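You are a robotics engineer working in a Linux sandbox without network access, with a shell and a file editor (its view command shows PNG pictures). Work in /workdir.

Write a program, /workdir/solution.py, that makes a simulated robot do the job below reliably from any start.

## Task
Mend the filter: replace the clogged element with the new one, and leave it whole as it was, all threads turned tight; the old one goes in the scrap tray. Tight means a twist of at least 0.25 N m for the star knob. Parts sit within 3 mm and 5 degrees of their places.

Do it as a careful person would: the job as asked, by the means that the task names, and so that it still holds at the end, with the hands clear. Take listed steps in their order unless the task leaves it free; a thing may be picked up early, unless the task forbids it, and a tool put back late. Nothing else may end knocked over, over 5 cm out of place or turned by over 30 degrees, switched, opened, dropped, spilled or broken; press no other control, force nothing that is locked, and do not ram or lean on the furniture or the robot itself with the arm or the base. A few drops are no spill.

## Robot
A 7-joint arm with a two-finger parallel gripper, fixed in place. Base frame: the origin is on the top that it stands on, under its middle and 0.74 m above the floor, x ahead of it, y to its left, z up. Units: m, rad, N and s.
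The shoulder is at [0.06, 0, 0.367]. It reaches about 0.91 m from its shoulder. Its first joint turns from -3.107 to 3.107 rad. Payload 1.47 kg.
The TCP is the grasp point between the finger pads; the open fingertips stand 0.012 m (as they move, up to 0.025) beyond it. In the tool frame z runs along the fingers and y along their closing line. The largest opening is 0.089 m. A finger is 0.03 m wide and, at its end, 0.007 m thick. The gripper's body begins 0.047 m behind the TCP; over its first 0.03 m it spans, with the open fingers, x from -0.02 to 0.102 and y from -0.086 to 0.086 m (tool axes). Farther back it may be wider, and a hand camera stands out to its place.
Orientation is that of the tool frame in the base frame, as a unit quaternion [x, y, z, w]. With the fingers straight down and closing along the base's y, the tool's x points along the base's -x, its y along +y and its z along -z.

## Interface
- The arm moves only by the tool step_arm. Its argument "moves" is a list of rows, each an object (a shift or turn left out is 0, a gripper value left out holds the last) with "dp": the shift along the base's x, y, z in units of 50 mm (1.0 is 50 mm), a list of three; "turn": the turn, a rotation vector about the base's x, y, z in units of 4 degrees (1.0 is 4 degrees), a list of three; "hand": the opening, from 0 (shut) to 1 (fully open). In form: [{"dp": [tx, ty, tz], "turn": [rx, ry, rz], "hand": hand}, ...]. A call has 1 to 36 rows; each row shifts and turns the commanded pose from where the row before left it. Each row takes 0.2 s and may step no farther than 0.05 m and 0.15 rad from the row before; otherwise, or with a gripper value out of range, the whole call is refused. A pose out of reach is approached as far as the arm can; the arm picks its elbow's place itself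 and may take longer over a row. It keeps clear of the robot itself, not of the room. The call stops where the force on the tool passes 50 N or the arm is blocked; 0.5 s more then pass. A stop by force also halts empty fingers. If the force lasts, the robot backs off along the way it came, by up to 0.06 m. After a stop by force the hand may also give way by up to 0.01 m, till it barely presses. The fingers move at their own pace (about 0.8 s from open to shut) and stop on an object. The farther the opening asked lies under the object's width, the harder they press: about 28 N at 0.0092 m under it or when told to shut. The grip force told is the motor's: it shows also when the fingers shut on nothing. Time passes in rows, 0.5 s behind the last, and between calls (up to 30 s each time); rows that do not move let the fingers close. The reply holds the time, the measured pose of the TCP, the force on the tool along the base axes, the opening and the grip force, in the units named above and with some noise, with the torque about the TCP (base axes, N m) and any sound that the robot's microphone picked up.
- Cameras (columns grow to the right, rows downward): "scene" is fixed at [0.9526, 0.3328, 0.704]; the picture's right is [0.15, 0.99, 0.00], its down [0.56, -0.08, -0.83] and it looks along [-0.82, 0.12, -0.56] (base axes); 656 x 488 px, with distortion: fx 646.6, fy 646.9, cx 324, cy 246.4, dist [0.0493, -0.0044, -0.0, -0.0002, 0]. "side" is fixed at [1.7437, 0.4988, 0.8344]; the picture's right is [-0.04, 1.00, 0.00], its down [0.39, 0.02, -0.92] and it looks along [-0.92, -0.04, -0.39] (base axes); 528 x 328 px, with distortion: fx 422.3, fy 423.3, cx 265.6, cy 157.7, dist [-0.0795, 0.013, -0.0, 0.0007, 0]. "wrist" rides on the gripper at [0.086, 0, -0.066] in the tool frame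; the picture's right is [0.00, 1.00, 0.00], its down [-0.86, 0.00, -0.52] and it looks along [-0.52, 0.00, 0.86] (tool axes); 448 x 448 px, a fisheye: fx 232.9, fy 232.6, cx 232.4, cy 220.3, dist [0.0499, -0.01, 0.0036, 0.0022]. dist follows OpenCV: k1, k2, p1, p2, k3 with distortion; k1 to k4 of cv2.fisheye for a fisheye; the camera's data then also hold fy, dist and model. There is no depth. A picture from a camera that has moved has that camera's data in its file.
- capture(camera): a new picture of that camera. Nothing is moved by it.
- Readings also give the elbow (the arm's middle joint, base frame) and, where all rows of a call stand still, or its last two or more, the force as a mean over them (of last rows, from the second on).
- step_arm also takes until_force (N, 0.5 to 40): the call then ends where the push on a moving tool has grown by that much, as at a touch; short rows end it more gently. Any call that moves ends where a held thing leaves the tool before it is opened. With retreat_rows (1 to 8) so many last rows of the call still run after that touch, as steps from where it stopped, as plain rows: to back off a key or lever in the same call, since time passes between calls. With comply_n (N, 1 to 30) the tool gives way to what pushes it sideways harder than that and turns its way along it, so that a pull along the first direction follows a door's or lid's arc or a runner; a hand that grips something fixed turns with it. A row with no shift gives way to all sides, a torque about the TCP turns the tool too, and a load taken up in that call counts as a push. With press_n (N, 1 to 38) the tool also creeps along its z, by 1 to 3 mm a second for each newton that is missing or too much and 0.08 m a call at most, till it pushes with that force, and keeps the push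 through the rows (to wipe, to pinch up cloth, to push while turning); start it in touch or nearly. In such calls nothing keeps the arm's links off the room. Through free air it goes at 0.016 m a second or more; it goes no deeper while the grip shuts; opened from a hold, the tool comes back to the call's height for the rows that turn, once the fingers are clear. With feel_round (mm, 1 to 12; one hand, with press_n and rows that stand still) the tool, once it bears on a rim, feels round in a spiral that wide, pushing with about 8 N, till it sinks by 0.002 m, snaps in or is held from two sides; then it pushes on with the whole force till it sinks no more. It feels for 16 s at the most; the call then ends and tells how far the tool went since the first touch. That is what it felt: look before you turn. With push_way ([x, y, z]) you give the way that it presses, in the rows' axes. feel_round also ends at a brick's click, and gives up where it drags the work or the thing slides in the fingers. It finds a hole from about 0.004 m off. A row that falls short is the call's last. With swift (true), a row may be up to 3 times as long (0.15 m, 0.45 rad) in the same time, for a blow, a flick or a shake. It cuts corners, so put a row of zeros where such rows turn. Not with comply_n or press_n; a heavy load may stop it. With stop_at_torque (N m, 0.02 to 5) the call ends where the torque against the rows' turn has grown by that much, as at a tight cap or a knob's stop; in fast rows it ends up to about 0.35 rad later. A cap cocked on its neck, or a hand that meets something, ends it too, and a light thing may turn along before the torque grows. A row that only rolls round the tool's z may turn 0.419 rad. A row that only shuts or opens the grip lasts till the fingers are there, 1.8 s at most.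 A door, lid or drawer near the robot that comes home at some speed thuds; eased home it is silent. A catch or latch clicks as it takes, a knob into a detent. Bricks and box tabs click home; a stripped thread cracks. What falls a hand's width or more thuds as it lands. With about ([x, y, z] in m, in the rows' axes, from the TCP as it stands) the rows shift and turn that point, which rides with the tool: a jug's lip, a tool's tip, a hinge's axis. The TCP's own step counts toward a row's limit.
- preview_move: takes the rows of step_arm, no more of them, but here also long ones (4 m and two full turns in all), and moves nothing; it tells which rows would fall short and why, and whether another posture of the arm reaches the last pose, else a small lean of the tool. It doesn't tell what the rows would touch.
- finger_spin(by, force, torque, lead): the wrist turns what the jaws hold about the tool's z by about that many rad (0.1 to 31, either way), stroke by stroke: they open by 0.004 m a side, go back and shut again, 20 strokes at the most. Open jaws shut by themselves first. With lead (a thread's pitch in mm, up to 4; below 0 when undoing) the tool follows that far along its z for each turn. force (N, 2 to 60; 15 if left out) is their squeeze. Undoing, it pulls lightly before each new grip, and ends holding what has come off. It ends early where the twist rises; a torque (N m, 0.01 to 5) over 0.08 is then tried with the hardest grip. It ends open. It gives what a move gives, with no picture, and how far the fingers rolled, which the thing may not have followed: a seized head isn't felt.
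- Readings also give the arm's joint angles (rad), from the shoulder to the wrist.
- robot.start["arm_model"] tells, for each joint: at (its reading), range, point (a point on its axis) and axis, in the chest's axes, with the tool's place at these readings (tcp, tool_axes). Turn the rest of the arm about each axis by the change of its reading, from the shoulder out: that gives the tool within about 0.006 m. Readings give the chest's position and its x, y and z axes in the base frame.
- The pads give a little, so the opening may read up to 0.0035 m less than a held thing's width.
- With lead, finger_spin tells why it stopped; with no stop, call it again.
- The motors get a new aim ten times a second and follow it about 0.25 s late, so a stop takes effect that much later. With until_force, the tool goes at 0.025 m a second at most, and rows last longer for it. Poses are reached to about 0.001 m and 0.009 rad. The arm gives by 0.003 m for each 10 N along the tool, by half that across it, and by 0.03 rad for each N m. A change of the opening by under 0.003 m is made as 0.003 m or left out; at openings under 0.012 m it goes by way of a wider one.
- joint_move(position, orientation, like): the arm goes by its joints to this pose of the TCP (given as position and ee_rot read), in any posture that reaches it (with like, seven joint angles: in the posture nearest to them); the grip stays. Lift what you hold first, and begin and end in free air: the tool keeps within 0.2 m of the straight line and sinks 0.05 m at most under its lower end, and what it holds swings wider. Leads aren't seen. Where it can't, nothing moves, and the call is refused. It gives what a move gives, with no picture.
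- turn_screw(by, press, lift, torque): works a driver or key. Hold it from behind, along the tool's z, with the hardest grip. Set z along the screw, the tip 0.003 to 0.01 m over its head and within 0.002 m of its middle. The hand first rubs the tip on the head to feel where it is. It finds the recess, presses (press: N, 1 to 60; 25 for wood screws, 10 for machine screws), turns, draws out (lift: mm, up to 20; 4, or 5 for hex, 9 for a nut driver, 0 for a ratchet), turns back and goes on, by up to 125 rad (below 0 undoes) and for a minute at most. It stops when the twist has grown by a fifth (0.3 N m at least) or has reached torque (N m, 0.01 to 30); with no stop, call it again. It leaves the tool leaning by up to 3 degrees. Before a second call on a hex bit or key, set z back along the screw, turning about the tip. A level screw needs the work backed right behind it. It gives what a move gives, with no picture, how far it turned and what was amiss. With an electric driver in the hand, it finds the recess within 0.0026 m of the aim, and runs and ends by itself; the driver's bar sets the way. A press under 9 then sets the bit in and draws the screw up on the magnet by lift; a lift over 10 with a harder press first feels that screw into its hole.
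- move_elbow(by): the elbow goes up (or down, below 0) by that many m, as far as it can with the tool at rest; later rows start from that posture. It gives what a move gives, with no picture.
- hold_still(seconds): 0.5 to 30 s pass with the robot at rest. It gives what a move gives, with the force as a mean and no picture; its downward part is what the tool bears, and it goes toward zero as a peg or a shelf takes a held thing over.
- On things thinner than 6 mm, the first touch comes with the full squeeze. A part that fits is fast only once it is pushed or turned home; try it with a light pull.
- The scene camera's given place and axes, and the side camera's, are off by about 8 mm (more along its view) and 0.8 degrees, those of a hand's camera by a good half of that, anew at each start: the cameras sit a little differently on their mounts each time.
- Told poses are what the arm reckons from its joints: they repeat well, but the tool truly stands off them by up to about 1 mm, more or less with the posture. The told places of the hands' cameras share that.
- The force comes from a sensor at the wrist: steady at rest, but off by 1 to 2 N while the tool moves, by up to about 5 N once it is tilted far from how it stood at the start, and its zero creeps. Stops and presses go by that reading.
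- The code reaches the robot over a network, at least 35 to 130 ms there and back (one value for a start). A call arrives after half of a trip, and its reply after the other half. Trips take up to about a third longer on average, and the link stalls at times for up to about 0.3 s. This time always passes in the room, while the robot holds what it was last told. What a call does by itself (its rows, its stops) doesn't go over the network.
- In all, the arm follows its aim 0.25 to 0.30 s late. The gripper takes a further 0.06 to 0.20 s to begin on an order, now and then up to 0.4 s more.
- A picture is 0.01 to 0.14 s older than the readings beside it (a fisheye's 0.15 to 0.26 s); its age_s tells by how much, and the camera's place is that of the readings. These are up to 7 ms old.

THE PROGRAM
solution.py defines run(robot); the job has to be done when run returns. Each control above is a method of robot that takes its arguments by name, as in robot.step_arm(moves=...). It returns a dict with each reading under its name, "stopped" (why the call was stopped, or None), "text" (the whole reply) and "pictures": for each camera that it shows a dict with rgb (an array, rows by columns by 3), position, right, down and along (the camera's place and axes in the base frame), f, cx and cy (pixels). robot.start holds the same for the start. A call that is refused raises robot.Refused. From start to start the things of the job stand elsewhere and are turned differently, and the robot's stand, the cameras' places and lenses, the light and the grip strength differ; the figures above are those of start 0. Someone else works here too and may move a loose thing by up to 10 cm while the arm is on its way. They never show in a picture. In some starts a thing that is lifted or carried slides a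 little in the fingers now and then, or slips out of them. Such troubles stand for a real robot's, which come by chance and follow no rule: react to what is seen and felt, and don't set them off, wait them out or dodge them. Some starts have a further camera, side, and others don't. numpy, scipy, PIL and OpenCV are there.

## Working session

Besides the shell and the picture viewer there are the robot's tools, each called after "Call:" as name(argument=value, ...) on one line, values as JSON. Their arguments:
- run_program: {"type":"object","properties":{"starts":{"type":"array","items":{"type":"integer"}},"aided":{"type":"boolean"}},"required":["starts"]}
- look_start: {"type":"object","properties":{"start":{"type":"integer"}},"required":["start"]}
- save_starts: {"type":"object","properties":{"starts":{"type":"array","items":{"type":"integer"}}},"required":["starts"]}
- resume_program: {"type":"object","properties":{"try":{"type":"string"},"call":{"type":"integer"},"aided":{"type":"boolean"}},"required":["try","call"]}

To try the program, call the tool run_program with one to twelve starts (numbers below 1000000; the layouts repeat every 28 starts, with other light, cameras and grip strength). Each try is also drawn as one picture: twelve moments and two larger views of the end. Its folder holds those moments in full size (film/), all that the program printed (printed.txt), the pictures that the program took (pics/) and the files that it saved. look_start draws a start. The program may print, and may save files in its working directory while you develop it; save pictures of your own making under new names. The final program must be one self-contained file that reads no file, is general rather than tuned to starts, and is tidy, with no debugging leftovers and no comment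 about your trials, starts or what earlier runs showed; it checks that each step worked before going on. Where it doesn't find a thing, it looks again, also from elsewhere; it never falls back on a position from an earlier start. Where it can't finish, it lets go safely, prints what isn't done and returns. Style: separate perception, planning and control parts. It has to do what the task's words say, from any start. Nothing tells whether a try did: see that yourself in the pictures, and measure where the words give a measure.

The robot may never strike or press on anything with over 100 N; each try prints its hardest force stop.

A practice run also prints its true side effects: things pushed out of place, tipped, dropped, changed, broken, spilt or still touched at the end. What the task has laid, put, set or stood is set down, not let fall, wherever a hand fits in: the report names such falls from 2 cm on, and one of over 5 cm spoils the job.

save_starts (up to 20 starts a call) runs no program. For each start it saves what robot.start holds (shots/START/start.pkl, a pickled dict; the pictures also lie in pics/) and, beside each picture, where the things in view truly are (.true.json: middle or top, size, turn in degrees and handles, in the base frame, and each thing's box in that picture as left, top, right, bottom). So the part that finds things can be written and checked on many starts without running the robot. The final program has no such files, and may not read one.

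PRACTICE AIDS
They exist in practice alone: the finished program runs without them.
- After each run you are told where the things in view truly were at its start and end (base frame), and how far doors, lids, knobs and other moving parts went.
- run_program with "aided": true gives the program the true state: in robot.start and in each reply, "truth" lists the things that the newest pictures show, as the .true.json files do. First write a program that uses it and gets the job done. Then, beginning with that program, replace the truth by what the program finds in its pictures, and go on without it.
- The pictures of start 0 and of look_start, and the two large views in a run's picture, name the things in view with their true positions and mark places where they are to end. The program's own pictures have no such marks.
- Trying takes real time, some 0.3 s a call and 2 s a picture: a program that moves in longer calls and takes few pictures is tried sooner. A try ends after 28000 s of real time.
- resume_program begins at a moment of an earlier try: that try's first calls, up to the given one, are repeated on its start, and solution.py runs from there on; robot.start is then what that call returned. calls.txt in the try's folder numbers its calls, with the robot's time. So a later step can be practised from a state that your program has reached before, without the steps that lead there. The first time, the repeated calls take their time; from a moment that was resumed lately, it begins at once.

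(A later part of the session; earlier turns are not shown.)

```bash
cd /workdir && cat src/a_head.py src/b_models.py src/c_view.py
```

```text
"""Replace the clogged element of a coolant filter.

The filter is a stack on a threaded rod: element, brass cap, bowl, star knob.
The file has four parts: models of the things, perception, planning, control.
"""
from dataclasses import dataclass, field, replace

import cv2
import numpy as np
from scipy import ndimage
from scipy.optimize import least_squares
from scipy.spatial.transform import Rotation

UP = np.array([0.0, 0.0, 1.0])


class Trouble(Exception):
    """A step could not be finished."""


def unit(v):
    return v / np.maximum(np.linalg.norm(v, axis=-1, keepdims=True), 1e-12)


def rot(vector):
    return Rotation.from_rotvec(vector).as_matrix()


def rotvec(matrix):
    return Rotation.from_matrix(matrix).as_rotvec()


def wrap(angle, period=2 * np.pi):
    return (angle + period / 2) % period - period / 2


def heading(angle):
    return np.array([np.cos(angle), np.sin(angle), 0.0])


def at(xy, z):
    return np.array([xy[0], xy[1], z], float)


@dataclass(frozen=True)
class Pose:
    """A place and axes. A part's origin is the middle of its foot, its z the bore."""
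    p: np.ndarray
    R: np.ndarray = field(default_factory=lambda: np.eye(3))

    def __matmul__(self, other):
        return Pose(self.p + self.R @ other.p, self.R @ other.R)

    def inverse(self):
        return Pose(-self.R.T @ self.p, self.R.T)

    def to_outer(self, points):
        return np.asarray(points) @ self.R.T + self.p

    def to_inner(self, points):
        return (np.asarray(points) - self.p) @ self.R

    def shifted(self, by):
        return Pose(self.p + by, self.R)

    @property
    def axis(self):
        return self.R[:, 2]

    @property
    def tilt(self):
        return float(np.arccos(np.clip(self.R[2, 2], -1, 1)))

    @property
    def yaw(self):
        return float(np.arctan2(self.R[1, 0], self.R[0, 0]))


# ---------------------------------------------------------------------------
# Models of the things
# ---------------------------------------------------------------------------

@dataclass(frozen=True)
class Part:
    """A turned part: its outline and the edges that show on it."""
    name: str
    colour: str
    profile: tuple          # (z, radius) from the foot to the top
    rims: tuple             # (z, radius, cue, side): circles that show as edges
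    walls: tuple            # (z from, z to, radius): cylinders that show in outline
    grip_z: float           # the TCP's height above its foot in a grip from above
    pinch_z: float          # the height on it at which the pads press
    grip_width: float
    seat_z: float           # height of its foot in the assembled filter
    rests: tuple            # tilts in which it can lie when it has fallen
    lobe_depth: float = 0.0

    @property
    def height(self):
        return self.profile[-1][0]

    @property
    def radius(self):
        return max(r for _, r in self.profile)

    def lobed(self, radius, angle):
        """The radius at that angle; only the widest rings carry the six lobes."""
        depth = self.lobe_depth * (radius > 0.7 * self.radius)
        return radius - depth * (1 - np.cos(6 * angle)) / 2

    def contains(self, points, margin=0.0):
        """Which points (in the part's frame) lie deeper in it than the margin."""
        z = points[..., 2]
        radius = np.interp(z, *zip(*self.profile))
        radius = self.lobed(radius, np.arctan2(points[..., 1], points[..., 0]))
        inside = np.hypot(points[..., 0], points[..., 1]) < radius - margin
        return inside & (z > margin) & (z < self.height - margin)

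    def ring(self, z, radius, count):
        angle = np.arange(count) * 2 * np.pi / count
        r = self.lobed(np.full(count, radius), angle)
        return np.stack([r * np.cos(angle), r * np.sin(angle), np.full(count, z)], -1)

    def hull(self):
        return np.vstack([self.ring(z, radius, 12) for z, radius in self.profile])

    def resting(self, tilt, turn=0.0):
        """Its pose on the bench, with its middle over the origin and its top leaning towards `turn`."""
        R = rot(turn * UP) @ rot([0, tilt, 0]) @ rot(np.pi / 6 * UP)
        return Pose(at(-R[:, 2] * self.height / 2, -(self.hull() @ R.T)[:, 2].min()), R)


KNOB = Part("star knob", "dark",
            profile=((0, 0.010), (0.0119, 0.010), (0.012, 0.020), (0.0228, 0.0202), (0.0247, 0.004)),
            rims=((0.012, 0.020, "dark", "outline"), (0.0228, 0.0202, "dark", "outline")),
            walls=(), grip_z=0.029, pinch_z=0.017, grip_width=0.036, seat_z=0.144,
            rests=(1.01, np.pi / 2, np.pi), lobe_depth=0.004)
ROUND_KNOB = replace(KNOB, lobe_depth=0.0, profile=tuple((z, min(r, 0.0185)) for z, r in KNOB.profile),
                     rims=tuple((z, 0.0185, cue, side) for z, _, cue, side in KNOB.rims))
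KNOB_TURNS = np.radians([0, 20, 40])
BOWL = Part("filter bowl", "blue",
            profile=((0, 0.029), (0.0995, 0.029), (0.104, 0.026)),
            rims=((0.104, 0.026, "blue", "outline"), (0.0995, 0.029, "blue", "outline"),
                  (0.0594, 0.029, "dark", "below"), (0.0654, 0.029, "dark", "above")),
            walls=((0.016, 0.056, 0.029), (0.069, 0.099, 0.029)),
            grip_z=0.086, pinch_z=0.080, grip_width=0.058, seat_z=0.040, rests=(np.pi / 2, np.pi))
CAP = Part("brass cap", "brass",
           profile=((0, 0.019), (0.004, 0.019), (0.0041, 0.010), (0.019, 0.010)),
           rims=((0.0, 0.019, "brass", "outline"), (0.004, 0.019, "brass", "outline"),
                 (0.019, 0.010, "brass", "outline"), (0.019, 0.0046, "dark", "inside")),
           walls=(), grip_z=0.031, pinch_z=0.013, grip_width=0.020, seat_z=0.120, rests=(2.11, np.pi))
NEW = Part("new element", "grey",
           profile=((0, 0.022), (0.080, 0.022)),
           rims=((0.080, 0.022, "grey", "outline"), (0.0, 0.022, "dark", "outline"),
                 (0.080, 0.008, "dark", "inside")),
           walls=(), grip_z=0.072, pinch_z=0.064, grip_width=0.044, seat_z=0.040, rests=(np.pi / 2,))
OLD = replace(NEW, name="clogged element", colour="dark",
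              rims=((0.080, 0.022, "any", "outline"), (0.0, 0.022, "dark", "outline"),
                    (0.080, 0.008, "dark", "inside")),
              walls=((0.014, 0.074, 0.0215),))

ROD_TOP = 0.152
PITCH = 0.00125
BASE_RADIUS, BASE_HEIGHT = 0.078, 0.052
TRAY_SIZE, TRAY_FLOOR = np.array([0.160, 0.130, 0.035]), 0.004
LEAFLET_SIZE = np.array([0.420, 0.193, 0.265])


def box(xs, ys, zs):
    return np.array([[x, y, z] for x in xs for y in ys for z in zs], float)


def fingertip_reach(gap):
    """How far the fingertips stand beyond the TCP at that opening."""
    return float(np.interp(gap, [0, 0.02, 0.04, 0.06, 0.075, 0.089],
                           [0.025, 0.025, 0.0235, 0.0205, 0.017, 0.012]))


def gripper_outline(gap):
    """Blocks (tool frame) that cover what the wrist camera sees of the gripper."""
    tip, pad = fingertip_reach(gap), gap / 2
    blocks = [box((-0.022, 0.022), (-0.07, -0.02, 0.02, 0.07), (-0.07, -0.040))]
    for side in (-1, 1):
        blocks.append(box((-0.018, 0.018), (side * (pad - 0.001), side * (pad + 0.012)), (-0.06, tip + 0.003)))
        blocks.append(box((-0.020, 0.020), (side * (pad + 0.004), side * (pad + 0.024)), (-0.06, tip - 0.02)))
        blocks.append(box((-0.020, 0.020), (side * (pad + 0.004), side * 0.09), (-0.06, tip - 0.042)))
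    return blocks


def gripper_points(gap):
    """Points (tool frame) on the fingers, body, camera and wrist."""
    tip, pad, span = fingertip_reach(gap), gap / 2, np.linspace
    points = [box((-0.02, 0, 0.02), span(-0.05, 0.05, 5), (-0.047,)),
              box((-0.04, 0.04), span(-0.05, 0.05, 5), (-0.085, -0.12, -0.16, -0.21, -0.26)),
              box((-0.066,), (-0.025, 0, 0.025), (-0.085, -0.11, -0.14)),
              box((0.07, 0.087, 0.104), (-0.02, 0, 0.02), (-0.05, -0.075, -0.1))]
    for side in (-1, 1):
        points += [box((-0.015, 0, 0.015), (side * pad, side * (pad + 0.008)), (tip, tip - 0.015)),
                   box((-0.016, 0.016), (side * (pad + 0.018),), (tip - 0.03,)),
                   box((-0.018, 0.018), (side * (pad + 0.025), side * (pad + 0.042)), (tip - 0.058, tip - 0.09))]
    return np.vstack(points)


# ---------------------------------------------------------------------------
# Perception
# ---------------------------------------------------------------------------

def ramp(x, low, high):
    return np.clip((x - low) / (high - low), 0, 1)


class View:
    """A picture with its camera. Colours are taken relative to the bench's wood."""

    def __init__(self, picture, mount=None, gap=None):
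        self.rgb = picture["rgb"].astype(np.float32)
        axes = np.array([picture["right"], picture["down"], picture["along"]], float).T
        self.told = Pose(np.array(picture["position"], float), Rotation.from_matrix(axes).as_matrix())
        self.camera = self.told
        self.focal = np.array([picture["f"], picture.get("fy", picture["f"])])
        self.centre = np.array([picture["cx"], picture["cy"]])
        self.dist = np.array(picture.get("dist", np.zeros(5)), float)
        self.fisheye = picture.get("model") == "fisheye"
        self.tool, self.gap = None if mount is None else self.told @ mount.inverse(), gap
        self.valid = self._valid_pixels()
        self.cues, self.levels = self._colours()

    def mounted(self, error):
        """The camera's pose under a mounting error (shift, then turn, in its own axes)."""
        return self.told @ Pose(error[:3], rot(error[3:]))

    def project(self, points, camera=None):
        c = (camera or self.camera).to_inner(points)
        k, off_axis = self.dist, np.maximum(np.hypot(c[..., 0], c[..., 1]), 1e-9)
        if self.fisheye:
            t = np.arctan2(off_axis, c[..., 2])
            bent = t * (1 + k[0] * t ** 2 + k[1] * t ** 4 + k[2] * t ** 6 + k[3] * t ** 8)
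            bent = np.where(t < 1.4, bent, 9.0)
        else:
            t = off_axis / np.maximum(c[..., 2], 1e-6)
            bent = np.where(t < 1.2, t * (1 + k[0] * t ** 2 + k[1] * t ** 4), 9.0)
        return self.centre + self.focal * c[..., :2] * (bent / off_axis)[..., None]

    def sample(self, image, pixels):
        """Bilinear samples of a one- or three-channel image; 0 outside it."""
        flat = pixels.reshape(-1, 2).astype(np.float32)
        padded = np.resize(flat, (len(flat) // 1024 + 1, 1024, 2))
        values = cv2.remap(image, padded, None, cv2.INTER_LINEAR)
        return values.reshape(-1, *image.shape[2:])[:len(flat)].reshape(pixels.shape[:-1] + image.shape[2:])

    def cue_at(self, cue, points):
        """A colour cue at points of the room, and whether the picture shows them."""
        pixels = self.project(points)
        return self.sample(self.cues[cue], pixels), self.sample(self.valid, pixels) > 0.99

    def _valid_pixels(self):
        """The pixels that show neither the lens's black corners nor the gripper."""
        valid = np.ones(self.rgb.shape[:2], np.uint8)
        if self.fisheye:
            rows, columns = np.indices(valid.shape)
            lit = self.rgb.max(-1) > 12
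            far = np.hypot(columns - self.centre[0], rows - self.centre[1]) > 0.9 * self.focal[0]
            valid = cv2.erode((lit | ~far).astype(np.uint8), np.ones((5, 5), np.uint8))
        if self.tool is not None:
            for corners in gripper_outline(self.gap):
                pixels = self.project(self.tool.to_outer(corners))
                cv2.fillConvexPoly(valid, cv2.convexHull(np.round(pixels).astype(np.int32)), 0)
        return valid.astype(np.float32)

    def _colours(self):
        """For each colour a cue from 0 to 1, and a level that falls across its edges."""
        log = np.log(cv2.GaussianBlur(self.rgb, (0, 0), 0.6) + 8)
        red, blue, light = log[..., 0] - log[..., 1], log[..., 2] - log[..., 1], log[..., 1]
        plain = (self.valid > 0) & (np.abs(red - 0.08) < 0.25) & (np.abs(blue + 0.2) < 0.3) & (light > 4.3)
        if plain.sum() > 500:
            low, high = np.percentile((red - blue)[plain], [62, 90])
            plain &= (red - blue >= low) & (red - blue <= high)
        else:
            plain = self.valid > 0
        red, blue, light = (x - np.median(x[plain]) for x in (red, blue, light))
        cool = blue - red
        cues = {"blue": ramp(cool, 0.5, 0.8),
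                "red": ramp(red, 0.4, 0.8),
                "brass": ramp(-blue, 0.18, 0.5) * ramp(-red, -0.6, -0.45),
                "dark": ramp(-light, 0.45, 1.05),
                "grey": ramp(cool, 0.05, 0.12) * ramp(-cool, -0.7, -0.5),
                "wood": ramp(-cool, -0.1, -0.05) * ramp(cool, -0.18, -0.1) * ramp(light, -0.9, -0.6)}
        cues["dark"] *= 1 - np.maximum(cues["blue"], cues["red"])
        cues["paper"] = cues["grey"] * ramp(light, -0.5, -0.2)
        return cues, {"blue": cool, "grey": cool, "brass": -blue, "dark": -light}


def model_edges(part, pose, view, covers=()):
    """The part's edges that the camera can see: points, tangents and a point on
    the side where the cue is high (all in the part's frame), and the cues."""
    eye = pose.to_inner(view.camera.p)
    points, tangents, inner, cues, outline = [], [], [], [], []

    def add(where, along, towards, cue, in_outline):
        points.append(where), tangents.append(along), inner.append(towards)
        cues.extend([cue] * len(where)), outline.extend([in_outline] * len(where))

    for z, radius, cue, side in part.rims:
        ring = part.ring(z, radius, 72 if radius > 0.015 else 36)
        towards = {"below": ring - 0.001 * UP, "above": ring + 0.001 * UP}.get(side, ring * [0.95, 0.95, 1])
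        add(ring, unit(np.roll(ring, -1, 0) - np.roll(ring, 1, 0)), towards, cue, side == "outline")
    for low, high, radius in part.walls:
        if np.hypot(*eye[:2]) > 1.1 * radius:
            spread = np.arccos(radius / np.hypot(*eye[:2]))
            for angle in np.arctan2(eye[1], eye[0]) + np.array([-spread, spread]):
                line = radius * heading(angle) + np.arange(low, high, 0.003)[:, None] * UP
                add(line, np.tile(UP, (len(line), 1)), line * [0.95, 0.95, 1], part.colour, False)
    points, tangents, inner = np.vstack(points), np.vstack(tangents), np.vstack(inner)
    steps = np.geomspace(0.0008, 0.12, 36)[:, None, None] * unit(eye - points)
    hidden = part.contains(points + steps, 0.00015).any(0)
    hidden |= np.array(outline) & part.contains(points - steps, 0.00015).any(0)
    for other, other_pose in covers:
        hidden |= other.contains(other_pose.to_inner(pose.to_outer(points + steps)), -0.0015).any(0)
    return points[~hidden], tangents[~hidden], inner[~hidden], np.array(cues)[~hidden]


def match_edges(part, pose, view, reach, covers=()):
    """Finds the picture's edge within `reach` pixels of each model edge point.
    Gives the points (part frame), their edge pixels, the normals, and how many were sought."""
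    points, tangents, inner, cues = model_edges(part, pose, view, covers)
    pixels = view.project(pose.to_outer(points))
    along = unit(view.project(pose.to_outer(points + 1e-4 * tangents)) - pixels)
    normals = along[:, ::-1] * [1, -1]
    normals *= np.sign(((pixels - view.project(pose.to_outer(inner))) * normals).sum(1))[:, None]
    offsets = np.arange(-reach - 1.5, reach + 1.6, 0.5)
    lines = pixels[:, None] + offsets[:, None] * normals[:, None]
    shown = view.sample(view.valid, lines[:, np.abs(offsets) <= 2]).min(1) > 0.99
    points, pixels, normals, lines, cues = (x[shown] for x in (points, pixels, normals, lines, cues))
    if len(points) == 0:
        return points, pixels, normals, 0
    slope = ndimage.gaussian_filter1d(view.sample(view.rgb, lines), 1.4, axis=1, order=1, mode="nearest")
    strength = np.linalg.norm(slope, axis=-1)
    fall = np.ones_like(strength)
    for cue in set(cues) - {"any"}:
        values = view.sample(view.levels[cue], lines[cues == cue])
        fall[cues == cue] = ramp(-ndimage.gaussian_filter1d(values, 2, axis=1, order=1, mode="nearest"), 0, 0.015)
    merit = strength * fall * np.exp(-0.5 * (offsets / (reach + 1)) ** 2) * (view.sample(view.valid, lines) > 0.99)
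    peaks = (strength[:, 1:-1] >= strength[:, :-2]) & (strength[:, 1:-1] > strength[:, 2:])
    merit = merit[:, 1:-1] * peaks * (np.abs(offsets[1:-1]) <= reach)
    rows, best = np.arange(len(points)), merit.argmax(1) + 1
    before, top, after = (strength[rows, best + i] for i in (-1, 0, 1))
    found = merit.max(1) > 2.0
    shift = offsets[best] + 0.25 * (after - before) / np.maximum(2 * top - before - after, 1e-6)
    return points[found], (pixels + shift[:, None] * normals)[found], normals[found], len(points)


def edge_errors(view, pose, match, camera=None):
    points, pixels, normals, _ = match
    return ((view.project(pose.to_outer(points), camera) - pixels) * normals).sum(1)


def fit_part(part, pose, views, freedom, reaches=(5, 3, 2, 1.5), covers=()):
    """Moves the pose along the rows of `freedom` (shift and turn about the grip
    point, each scaled to its likely size) till the edges fit the pictures.
    Gives the pose and the share of its edges that the pictures confirm."""
    pivot, freedom = pose.to_outer(part.pinch_z * UP), np.atleast_2d(freedom)

    def moved(x):
        change = x @ freedom
        turn = rot(change[3:])
        return Pose(pivot + change[:3] + turn @ (pose.p - pivot), turn @ pose.R)

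    def errors(x):
        return np.concatenate([edge_errors(v, moved(x), m) for v, m in zip(views, matches)] + [0.5 * x])

    x = np.zeros(len(freedom))
    for reach in reaches:
        matches = [match_edges(part, moved(x), view, reach, covers) for view in views]
        if sum(len(m[0]) for m in matches) < 8:
            return pose, 0.0
        x = least_squares(errors, x, loss="cauchy", f_scale=max(0.4, reach / 4), max_nfev=15).x
    return moved(x), float((np.abs(errors(x)[:-len(x)]) < 0.8).sum() / sum(m[3] for m in matches))


def freedom_on_bench(shift=0.005):
    """Sliding and spinning on a level top."""
    return np.diag([shift, shift, 0, 0, 0, 0.5])[[0, 1, 5]]


def fit_held(part, grip, view):
    """The held part's pose in the tool frame, fitted from `grip` on, and the share confirmed."""
    x, y, z = view.tool.R.T
    pose = view.tool @ grip
    freedom = [[*0.003 * x, 0, 0, 0], [*0.001 * y, 0, 0, 0], [*0.003 * z, 0, 0, 0],
               [0, 0, 0, *0.05 * y], [0, 0, 0, *0.1 * pose.axis * bool(part.lobe_depth)]]
    pose, share = fit_part(part, pose, [view], freedom)
    return view.tool.inverse() @ pose, share


def calibrate(views, centre):
    """Finds the wrist camera's mounting error, the filter's axis and the knob's turn from
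    views taken all round the closed filter. Also gives the share of edges confirmed."""
    scale = np.array([0.005] * 3 + [0.008] * 3 + [0.03] * 2 + [1.0])

    def state(x):
        x = x * scale
        axis = centre[:2] + x[6:8]
        return x[:6], Pose(at(axis, BOWL.seat_z)), Pose(at(axis, KNOB.seat_z), rot(x[8] * UP))

    def errors(x, matches):
        error, bowl, knob = state(x)
        rows = [x]
        for view, (on_bowl, on_knob) in zip(views, matches):
            camera = view.mounted(error)
            rows += [edge_errors(view, bowl, on_bowl, camera), edge_errors(view, knob, on_knob, camera)]
        return np.concatenate(rows)

    def refine(x, star, reaches):
        for reach in reaches:
            error, bowl, knob = state(x)
            for view in views:
                view.camera = view.mounted(error)
            matches = [(match_edges(BOWL, bowl, view, reach, [(star, knob)]), match_edges(star, knob, view, reach))
                       for view in views]
            x = least_squares(errors, x, args=(matches,), loss="cauchy", f_scale=max(0.5, reach / 4), max_nfev=15).x
        sought = sum(match[3] for pair in matches for match in pair)
        return x, float((np.abs(errors(x, matches)[len(x):]) < 1).sum() / max(1, sought))

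    x, _ = refine(np.zeros(9), ROUND_KNOB, (16, 12, 8, 5))
    x, share = max((refine(np.append(x[:8], turn), KNOB, (4, 3, 2, 1.5)) for turn in KNOB_TURNS), key=lambda r: r[1])
    error, _, knob = state(x)
    for view in views:
        view.camera = view.mounted(error)
    return error, knob, share
```

```bash
cd /workdir && cat src/d_find.py src/e_plan.py src/f_arm.py
```

```text
def grid(centre, half, step):
    """Points on the bench's plane, in a square round the centre."""
    line = np.arange(-half, half + step / 2, step)
    return at(centre, 0) + np.stack(np.meshgrid(line, line, [0.0], indexing="ij"), -1)[:, :, 0]


def outline_score(view, hull, places, cue):
    """How well the cue fills the hull's outline and ends at it, for the hull shifted
    to each place. Also gives the share of the outline that is in the picture."""
    pixels = view.project(places[:, None] + hull)
    angles = np.arange(10) * np.pi / 5
    ways = np.stack([np.cos(angles), np.sin(angles)], -1)
    rim = np.take_along_axis(pixels, (pixels @ ways.T).argmax(1)[..., None], 1)
    rim = np.concatenate([rim, (rim + np.roll(rim, -1, 1)) / 2], 1)
    ways = np.vstack([ways, unit(ways + np.roll(ways, -1, 0))])
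    middle = rim.mean(1, keepdims=True)
    size = np.linalg.norm(rim - middle, axis=-1).min(1)[:, None, None]
    inside = np.concatenate([middle + share * (rim - middle) for share in (0.35, 0.8)], 1)
    outside = rim + ways * (1.5 + 0.15 * size)

    def mean(samples):
        shown = view.sample(view.valid, samples)
        return (view.sample(view.cues[cue], samples) * shown).sum(1) / (shown.sum(1) + 1), shown.mean(1)

    (filled, shown), (spilt, _) = mean(inside), mean(outside)
    return filled - 0.8 * spilt, shown


def bore_score(view, part, places):
    """How much each place looks like a standing element: a dark bore in a lighter, even ring."""
    top = places[:, None] + part.height * UP
    bore = view.project(top + part.ring(0, 0.004, 5))
    ring = view.project(top + part.ring(0, 0.015, 10))
    around = view.sample(view.levels["dark"], ring)
    contrast = view.sample(view.levels["dark"], bore).mean(1) - around.max(1)
    coloured = sum(view.sample(view.cues[cue], ring).mean(1) for cue in ("blue", "red", "brass"))
    return ramp(contrast, 0, 1.0) * (1 - coloured), view.sample(view.valid, ring).min(1)


def best_places(views, places, look_at, scorer, hidden=None, count=4, apart=0.02):
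    """The best-scoring places, as (score, place). A view counts only where it
    shows the point `look_at` above the place."""
    total, weight = np.zeros(len(places)), np.zeros(len(places))
    for view in views:
        score, shown = scorer(view, places)
        shown = shown * (shown > 0.4)
        if hidden is not None:
            likely = score > 0.1
            shown[likely] *= ~hidden(places[likely] + look_at, view.camera.p)
        total, weight = total + score * shown, weight + shown
    scores, found = total / (weight + 0.3), []
    while len(found) < count and len(scores) and scores.max() > 0.12:
        best = scores.argmax()
        found.append((float(scores[best]), places[best]))
        scores = np.where(np.linalg.norm(places - places[best], axis=1) < apart, -1, scores)
    return found


def showing(views, places, offsets, cue):
    """The places at which some view shows the cue at most of the offsets."""
    places = places.reshape(-1, 3)
    return places[np.max([view.cue_at(cue, places[:, None] + offsets)[0].mean(1) for view in views], 0) > 0.4]


def find_filter(views, centre=(0, 0), half=0.9):
    """Likely places of the closed filter, best first: a blue bowl under a dark knob."""
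    bowl = BOWL.hull() * [1, 1, 0.88] + (BOWL.seat_z + 0.012) * UP
    knob = KNOB.ring(KNOB.seat_z + 0.018, 0.008, 6)

    def scorer(view, places):
        score, shown = outline_score(view, bowl, places, "blue")
        return score + 0.3 * view.cue_at("dark", places[:, None] + knob)[0].mean(1), shown

    places = showing(views, grid(centre, half, 0.005), BOWL.ring(0.135, 0.027, 6), "blue")
    return [place for _, place in best_places(views, places, 0.1 * UP, scorer, count=3, apart=0.05)]


def find_tray(views, centre, half):
    """The red tray's pose, or None."""
    hull = box(*[(-size / 2, size / 2) for size in TRAY_SIZE[:2]], (0, TRAY_SIZE[2]))
    places = showing(views, grid(centre, half, 0.006), CAP.ring(0.02, 0.04, 6), "red")
    found = []
    for R in (rot(turn * UP) for turn in np.arange(12) * np.pi / 12):
        def scorer(view, places):
            return outline_score(view, hull @ R.T, places, "red")
        found += [(score, Pose(place, R)) for score, place in best_places(views, places, 0.02 * UP, scorer, count=1)]
    score, pose = max(found, key=lambda item: item[0], default=(0, None))
    return pose if score > 0.4 else None


class BenchMap:
    """The bench top seen from above: where its wood is bare, and where paper shows."""
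    STEP, HALF = 0.005, 0.6

    def __init__(self, views, centre):
        self.points = grid(centre, self.HALF, self.STEP)
        wood, shown = map(np.array, zip(*(view.cue_at("wood", self.points) for view in views)))
        paper = np.array([view.cue_at("paper", self.points)[0] for view in views])
        self.seen = shown.any(0)
        self.wood = cv2.medianBlur((wood * shown).max(0), 3)
        self.paper = (paper * shown).sum(0) / np.maximum(shown.sum(0), 1) * (1 - self.wood)
        self.room = ndimage.distance_transform_edt(np.pad(self.wood > 0.5, 1))[1:-1, 1:-1] * self.STEP

    def leaflet(self):
        """The pose of the middle of the leaflet's front edge (its y runs to the back), or None."""
        half = LEAFLET_SIZE[0] / 2
        offsets, best = grid((0, 0), half + 0.04, self.STEP), (0.05, None)
        wood = np.where(self.seen, self.wood, 0.2).astype(np.float32)
        paper = np.where(self.seen, self.paper, 0.3).astype(np.float32)

        def mean(image, mask):
            return np.maximum(cv2.filter2D(image, -1, (mask / mask.sum()).astype(np.float32)), 0)

        for R in (rot(turn * UP) for turn in np.radians(np.arange(0, 360, 3))):
            x, y, _ = np.moveaxis(offsets @ R, -1, 0)
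            across, front = np.abs(x) < half, (y > 0.002) & (y < 0.03)
            score = mean(wood, across & (y < 0) & (y > -0.02)) * mean(paper, across & (y > 0) & (y < 0.025))
            score *= mean(1 - wood, across & (y > 0) & (y < 0.12))
            for side in (-1, 1):
                score *= mean(wood, (side * x > half + 0.008) & (side * x < half + 0.04) & front)
            score *= (self.points - self.points.mean((0, 1))) @ R[:, 1] > 0  # it faces the filter
            if score.max() > best[0]:
                best = (score.max(), Pose(self.points[np.unravel_index(score.argmax(), score.shape)], R))
        return best[1]


def fit_standing(part, place, views, covers=()):
    """Fits a part that stands upright near that place. Gives its pose and the share confirmed."""
    turns = KNOB_TURNS if part.lobe_depth else (0.0,)
    fits = [fit_part(part, Pose(place, rot(turn * UP)), views, freedom_on_bench(), (7, 4, 2, 1.5), covers)
            for turn in turns]
    return max(fits, key=lambda fit: fit[1])


def find_standing(part, views, centre, half, hidden, floor=0.0):
    """The pose of the part where it stands upright in that square, or None."""
    if part in (NEW, OLD):
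        places = showing(views, grid(centre, half, 0.002) + floor * UP, [part.height * UP], "dark")

        def scorer(view, places):
            return bore_score(view, part, places)
    else:
        places = showing(views, grid(centre, half, 0.003) + floor * UP,
                         part.ring(0.8 * part.height, 0.4 * part.radius, 5), part.colour)

        def scorer(view, places):
            return outline_score(view, part.hull(), places, part.colour)
    close = [view for view in views if view.fisheye]
    fits = [fit_standing(part, place, close) for _, place in best_places(views, places, part.height * UP, scorer, hidden)]
    pose, share = max(fits, key=lambda fit: fit[1], default=(None, 0))
    return pose if share > 0.55 else None


# ---------------------------------------------------------------------------
# Planning
# ---------------------------------------------------------------------------

SHOULDER = np.array([0.06, 0.0, 0.367])
ARM_LENGTH, WRIST_LENGTH, WRIST_OFFSET = 0.649, 0.247, 0.076
FULL_GAP = 0.0888
MAX_TWIST = np.radians(152)
LEANS = np.radians([0, 12, 24, 36])


def box_distance(points, low, high):
    beyond = np.maximum(np.asarray(low) - points, points - np.asarray(high))
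    return np.linalg.norm(np.maximum(beyond, 0), axis=-1) + np.minimum(beyond.max(-1), 0)


def cylinder_distance(points, radius, height):
    flat = np.stack([np.hypot(points[..., 0], points[..., 1]), points[..., 2]], -1)
    return box_distance(flat, (-radius, 0), (radius, height))


class Bench:
    """What is known of the things on the bench."""

    def __init__(self, axis, chart, leaflet):
        self.axis, self.chart, self.leaflet = axis, chart, leaflet
        self.tray = None
        self.parts = {}

    def fixed_distance(self, points):
        """The distance from each point to the filter's base and rod, the robot's stand and the leaflet."""
        local = points - self.axis
        distances = [cylinder_distance(local, BASE_RADIUS, 0.012), cylinder_distance(local, 0.04, BASE_HEIGHT),
                     cylinder_distance(local, 0.07, 0.04), cylinder_distance(local, 0.004, ROD_TOP),
                     box_distance(points, (-0.25, -0.19, 0), (0.17, 0.19, 0.105))]
        if self.leaflet is not None:
            local, (width, depth, height) = self.leaflet.to_inner(points), LEAFLET_SIZE
            face = local @ [0, -0.89, 0.455]
            distances.append(np.maximum(box_distance(local, (-width / 2, 0, 0), (width / 2, depth, height)), face))
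        return np.min(distances, 0)

    def distance(self, points, ignore=()):
        """The distance from each point to the nearest thing."""
        distances = [self.fixed_distance(points)]
        if self.tray is not None:
            half = TRAY_SIZE * [0.5, 0.5, 1]
            local = self.tray.to_inner(points)
            hollow = box_distance(local, -half * [1, 1, 0] + 0.004, half + [-0.004, -0.004, 1])
            distances.append(np.maximum(box_distance(local, -half * [1, 1, 0], half), -hollow))
        distances += [cylinder_distance(pose.to_inner(points), part.radius, part.height)
                      for part, pose in self.parts.items() if part not in ignore]
        return np.min(distances, 0)

    def hidden(self, points, eye):
        """Which points lie in or behind the fixed things, seen from the eye."""
        steps = np.linspace(0, 0.4, 40)[:, None, None] * unit(eye - points)
        return (self.fixed_distance(points + steps) < 0).any(0)


    def clearance(self, tool, gap, held=None, ignore=()):
        """The least distance to anything from the hand and from what it holds, given as (part, grip)."""
        points = tool.to_outer(gripper_points(gap))
        wrist, back = tool.p - WRIST_LENGTH * tool.axis, unit(at(SHOULDER - tool.p, 0))
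        points = np.vstack([points] + [wrist + step * back + (0.25 * step - 0.06) * UP for step in (0.08, 0.16, 0.24)])
        if held is not None:
            points = np.vstack([points, (tool @ held[1]).to_outer(held[0].hull())])
        return float(self.distance(points, ignore).min())


def tool_pose(place, yaw, lean=0.0):
    """The fingers point down, the camera stands towards `yaw`, and the fingertips lean that way."""
    return Pose(np.array(place, float), rot(yaw * UP) @ rot([0, -lean, 0]) @ np.diag([1.0, -1.0, -1.0]))


def azimuth(place):
    return float(np.arctan2(place[1], place[0] - SHOULDER[0]))


def stance(tool):
    """A tool pose as seen from the shoulder: azimuth, distance, height, wrist twist and lean."""
    yaw = np.arctan2(tool.R[0, 1], -tool.R[1, 1])
    return np.array([azimuth(tool.p), np.linalg.norm((tool.p - SHOULDER)[:2]), tool.p[2],
                     wrap(azimuth(tool.p) - yaw), np.arctan2(tool.axis @ heading(yaw), -tool.axis[2])])


def from_stance(values):
    angle, distance, height, twist, lean = values
    return tool_pose(at(SHOULDER + distance * heading(angle), height), angle - twist, lean)


def twist_of(tool):
    return float(stance(tool)[3])


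def spare_reach(tool):
    """How much farther the arm could stretch at that pose."""
    offset = tool.p - WRIST_LENGTH * tool.axis - SHOULDER
    along = offset @ tool.axis
    return ARM_LENGTH - np.hypot(along, np.linalg.norm(offset - along * tool.axis) - WRIST_OFFSET)


def within_reach(tool):
    """The pose, drawn towards the robot as far as the arm's length asks."""
    while spare_reach(tool) < 0.012:
        tool = tool.shifted(0.005 * unit(at(SHOULDER - tool.p, 0)))
    return tool


def line(start, end, step=0.045, turn=0.14):
    """The rows' poses on the straight way between two poses."""
    shift, rotation = end.p - start.p, rotvec(end.R @ start.R.T)
    count = int(max(1, np.ceil(np.linalg.norm(shift) / step), np.ceil(np.linalg.norm(rotation) / turn)))
    return [Pose(start.p + share * shift, rot(share * rotation) @ start.R) for share in np.arange(1, count + 1) / count]


def sweep(start, end):
    """The rows' poses on a way round the robot's stand that keeps the wrist within its range."""
    first, last = stance(start), stance(end)
    change = np.abs(last - first)
    count = int(np.ceil(max(np.hypot(change[0] * max(first[1], last[1]), np.hypot(change[1], change[2])) / 0.04,
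                            (change[0] + change[3] + change[4]) / 0.135, 1)))
    poses = [start] + [from_stance(first + share * (last - first)) for share in np.arange(1, count) / count] + [end]
    return [pose for a, b in zip(poses, poses[1:]) for pose in line(a, b)]


def route(bench, start, end, gap, held=None):
    """Rows' poses from start to end: up, across at the lowest height that clears everything, and down."""
    below = 0.03 if held is None else start.p[2] - (start @ held[1]).to_outer(held[0].hull())[:, 2].min()
    lowest = max(start.p[2], end.p[2])
    if np.linalg.norm((end.p - start.p)[:2]) > 0.04:
        lowest = max(lowest, below + BOWL.height + 0.012)  # over anything that may have been moved
    for height in np.arange(lowest, max(lowest, 0.40) + 0.001, 0.015):
        up, over = (within_reach(Pose(at(pose.p, height), pose.R)) for pose in (start, end))
        across = sweep(up, over)
        if min(bench.clearance(pose, gap, held) for pose in across) > 0.009:
            break
    return line(start, up) * bool(height > start.p[2]) + across + line(over, end) * bool(height > end.p[2])


def opening_for(part):
    return min(FULL_GAP, part.grip_width + 0.028)


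def grip_pose(part, pose, yaw, lean):
    """The tool's pose for a grip on the part with that yaw and lean, clear of what the part rests on."""
    tool = tool_pose(pose.to_outer(part.pinch_z * UP), yaw, lean)
    tool = tool.shifted((part.pinch_z - part.grip_z) * tool.axis)
    tips = tool.to_outer(box((-0.015, 0.015), (0,), (fingertip_reach(part.grip_width),)))
    return tool.shifted(max(0.0, pose.to_outer(part.hull())[:, 2].min() + 0.003 - tips[:, 2].min()) * UP)


def pose_cost(bench, tool, part, lift=0.10):
    """How awkward it is to come down to that pose with open fingers; infinite where it can't be done."""
    _, _, _, twist, lean = stance(tool)
    if abs(twist) > MAX_TWIST or min(spare_reach(tool), spare_reach(tool.shifted(lift * UP))) < 0.012:
        return np.inf
    room = min(bench.clearance(tool.shifted(rise * UP), opening_for(part), ignore=[part]) for rise in (0, 0.03))
    if room < 0.002:
        return np.inf
    return 0.3 * abs(twist) + 4 * abs(lean) + 4 * (1 - min(room, 0.03) / 0.03) ** 2


def best_grip(bench, part, pose, leans=LEANS):
    """The tool's pose for the best grip on a standing part, or None. A star is taken across its flats."""
    yaws = pose.yaw + np.arange(6) * np.pi / 3 if part.lobe_depth else azimuth(pose.p) + np.arange(24) * np.pi / 12
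    tools = [grip_pose(part, pose, yaw, lean) for yaw in yaws for lean in leans]
    costs = [pose_cost(bench, tool, part) for tool in tools]
    return tools[int(np.argmin(costs))] if np.isfinite(min(costs)) else None


def holding_upright(grip, place, yaw):
    """The tool's pose, with that yaw, in which a part held so stands upright with its foot at the place."""
    R = tool_pose(place, yaw, np.arctan2(grip.axis[0], -grip.axis[2])).R
    return Pose(place - R @ grip.p, R)


def best_setting(bench, part, grip, place):
    """The cost and the tool's pose of the best way to stand a held part at the place."""
    tools = [holding_upright(grip, place, azimuth(place) + twist) for twist in np.arange(-4, 5) * np.pi / 6]
    return min(((pose_cost(bench, tool, part), tool) for tool in tools), key=lambda item: item[0])


def free_spots(bench, part, near):
    """Places on bare bench for the part, best first: near that point, in easy reach and apart from everything."""
    places, room = bench.chart.points[::2, ::2].reshape(-1, 3), bench.chart.room[::2, ::2].reshape(-1)
    places, room = places[room > 0.03], room[room > 0.03]
    room = np.minimum(room, bench.distance(places + 0.01 * UP, ignore=[part]))
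    distance = np.linalg.norm((places - SHOULDER)[:, :2], axis=1)
    costs = np.linalg.norm((places - near)[:, :2], axis=1) + 3 * np.maximum(0.095 - room, 0)
    costs += 2 * np.maximum(np.abs(distance - 0.5) - 0.09, 0)
    costs[(room < part.radius + 0.015) | (distance < 0.3) | (distance > 0.69)] = np.inf
    while np.isfinite(costs.min()):
        place = places[costs.argmin()]
        costs[np.linalg.norm(places - place, axis=1) < 0.05] = np.inf
        yield place


# ---------------------------------------------------------------------------
# Control
# ---------------------------------------------------------------------------

class Arm:
    """Moves the arm and takes pictures. `aim` is the commanded pose, `pose` the measured one."""

    def __init__(self, robot):
        self.robot = robot
        self._read(robot.start)
        self.aim = self.pose
        self.fixed_cameras = [name for name in robot.start["pictures"] if name != "wrist"]
        self.mount = self.pose.inverse() @ View(robot.start["pictures"]["wrist"]).told
        self.mount_error = np.zeros(6)

    def _read(self, reply):
        self.pose = Pose(np.array(reply["position"]), Rotation.from_quat(reply["ee_rot"]).as_matrix())
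        self.gap, self.stopped = reply["finger_gap"], reply["stopped"]
        self.force, self.torque = np.array(reply["contact_force"]), np.array(reply["torque"])

    def wrist_view(self):
        view = View(self.robot.capture(camera="wrist")["pictures"]["wrist"], self.mount, self.gap)
        view.camera = view.mounted(self.mount_error)
        return view

    def fixed_views(self):
        return [View(self.robot.capture(camera=name)["pictures"][name]) for name in self.fixed_cameras]

    def follow(self, poses, gap=None, still=0, **guards):
        """Runs through the poses, a row each. False if the arm was stopped or fell short."""
        poses = list(poses) + [poses[-1]] * still
        for first in range(0, len(poses), 36):
            rows = []
            for pose in poses[first:first + 36]:
                rows.append({"dp": ((pose.p - self.aim.p) / 0.05).tolist(),
                             "turn": (np.degrees(rotvec(pose.R @ self.aim.R.T)).round(6) / 4).tolist()})
                self.aim = pose
            if gap is not None:
                rows[0]["hand"] = min(1.0, gap / FULL_GAP)
            self._read(self.robot.step_arm(moves=rows, **guards))
            if self.stopped or np.linalg.norm(self.pose.p - self.aim.p) > 0.008:
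                self.aim = self.pose
                return False
        return True

    def move(self, target, **options):
        return self.follow(line(self.aim, target), **options)

    def lift(self, height, **options):
        return self.move(within_reach(self.aim.shifted(height * UP)), **options)

    def feel(self, target, force=3.5, **options):
        """Goes slowly to the target. True if something was touched on the way."""
        return not self.follow(line(self.aim, target, step=0.005), until_force=force, **options)

    def settle(self, target):
        """Goes to the target nearby, and corrects what the joints' friction leaves."""
        for _ in range(3):
            self.move(target, still=2)
            if np.linalg.norm(self.pose.p - target.p) < 0.0005 and np.linalg.norm(rotvec(self.pose.R @ target.R.T)) < 0.006:
                break
            self.aim = self.pose
        self.aim = target

    def jump(self, target):
        """Goes to a pose in free air by the joints, and arrives with the elbow up."""
        like = [azimuth(target.p), 0.4, 0, 1.7, 0, 1.0, twist_of(target)]
        self._read(self.robot.joint_move(position=target.p.tolist(), like=like,
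                                         orientation=Rotation.from_matrix(target.R).as_quat().tolist()))
        self.aim = self.pose if self.stopped else target
        return not self.stopped

    def set_gap(self, gap):
        self._read(self.robot.step_arm(moves=[{"hand": min(1.0, gap / FULL_GAP)}]))

    def roll(self, angle, rise=0.0, pace=0.4, **options):
        """Turns the hand about the vertical, anticlockwise from above, at `pace` rad a row."""
        count = int(np.ceil(abs(angle) / pace))
        shares = np.arange(1, count + 1) / count
        return self.follow([Pose(self.aim.p + s * rise * UP, rot(s * angle * UP) @ self.aim.R) for s in shares], **options)

    def feel_for_hole(self, width_mm):
        """Lets what is held feel round for its hole and sink in."""
        self._read(self.robot.step_arm(moves=[{}] * 3, press_n=8, feel_round=width_mm, push_way=[0, 0, -1]))
        self.aim = self.pose
```

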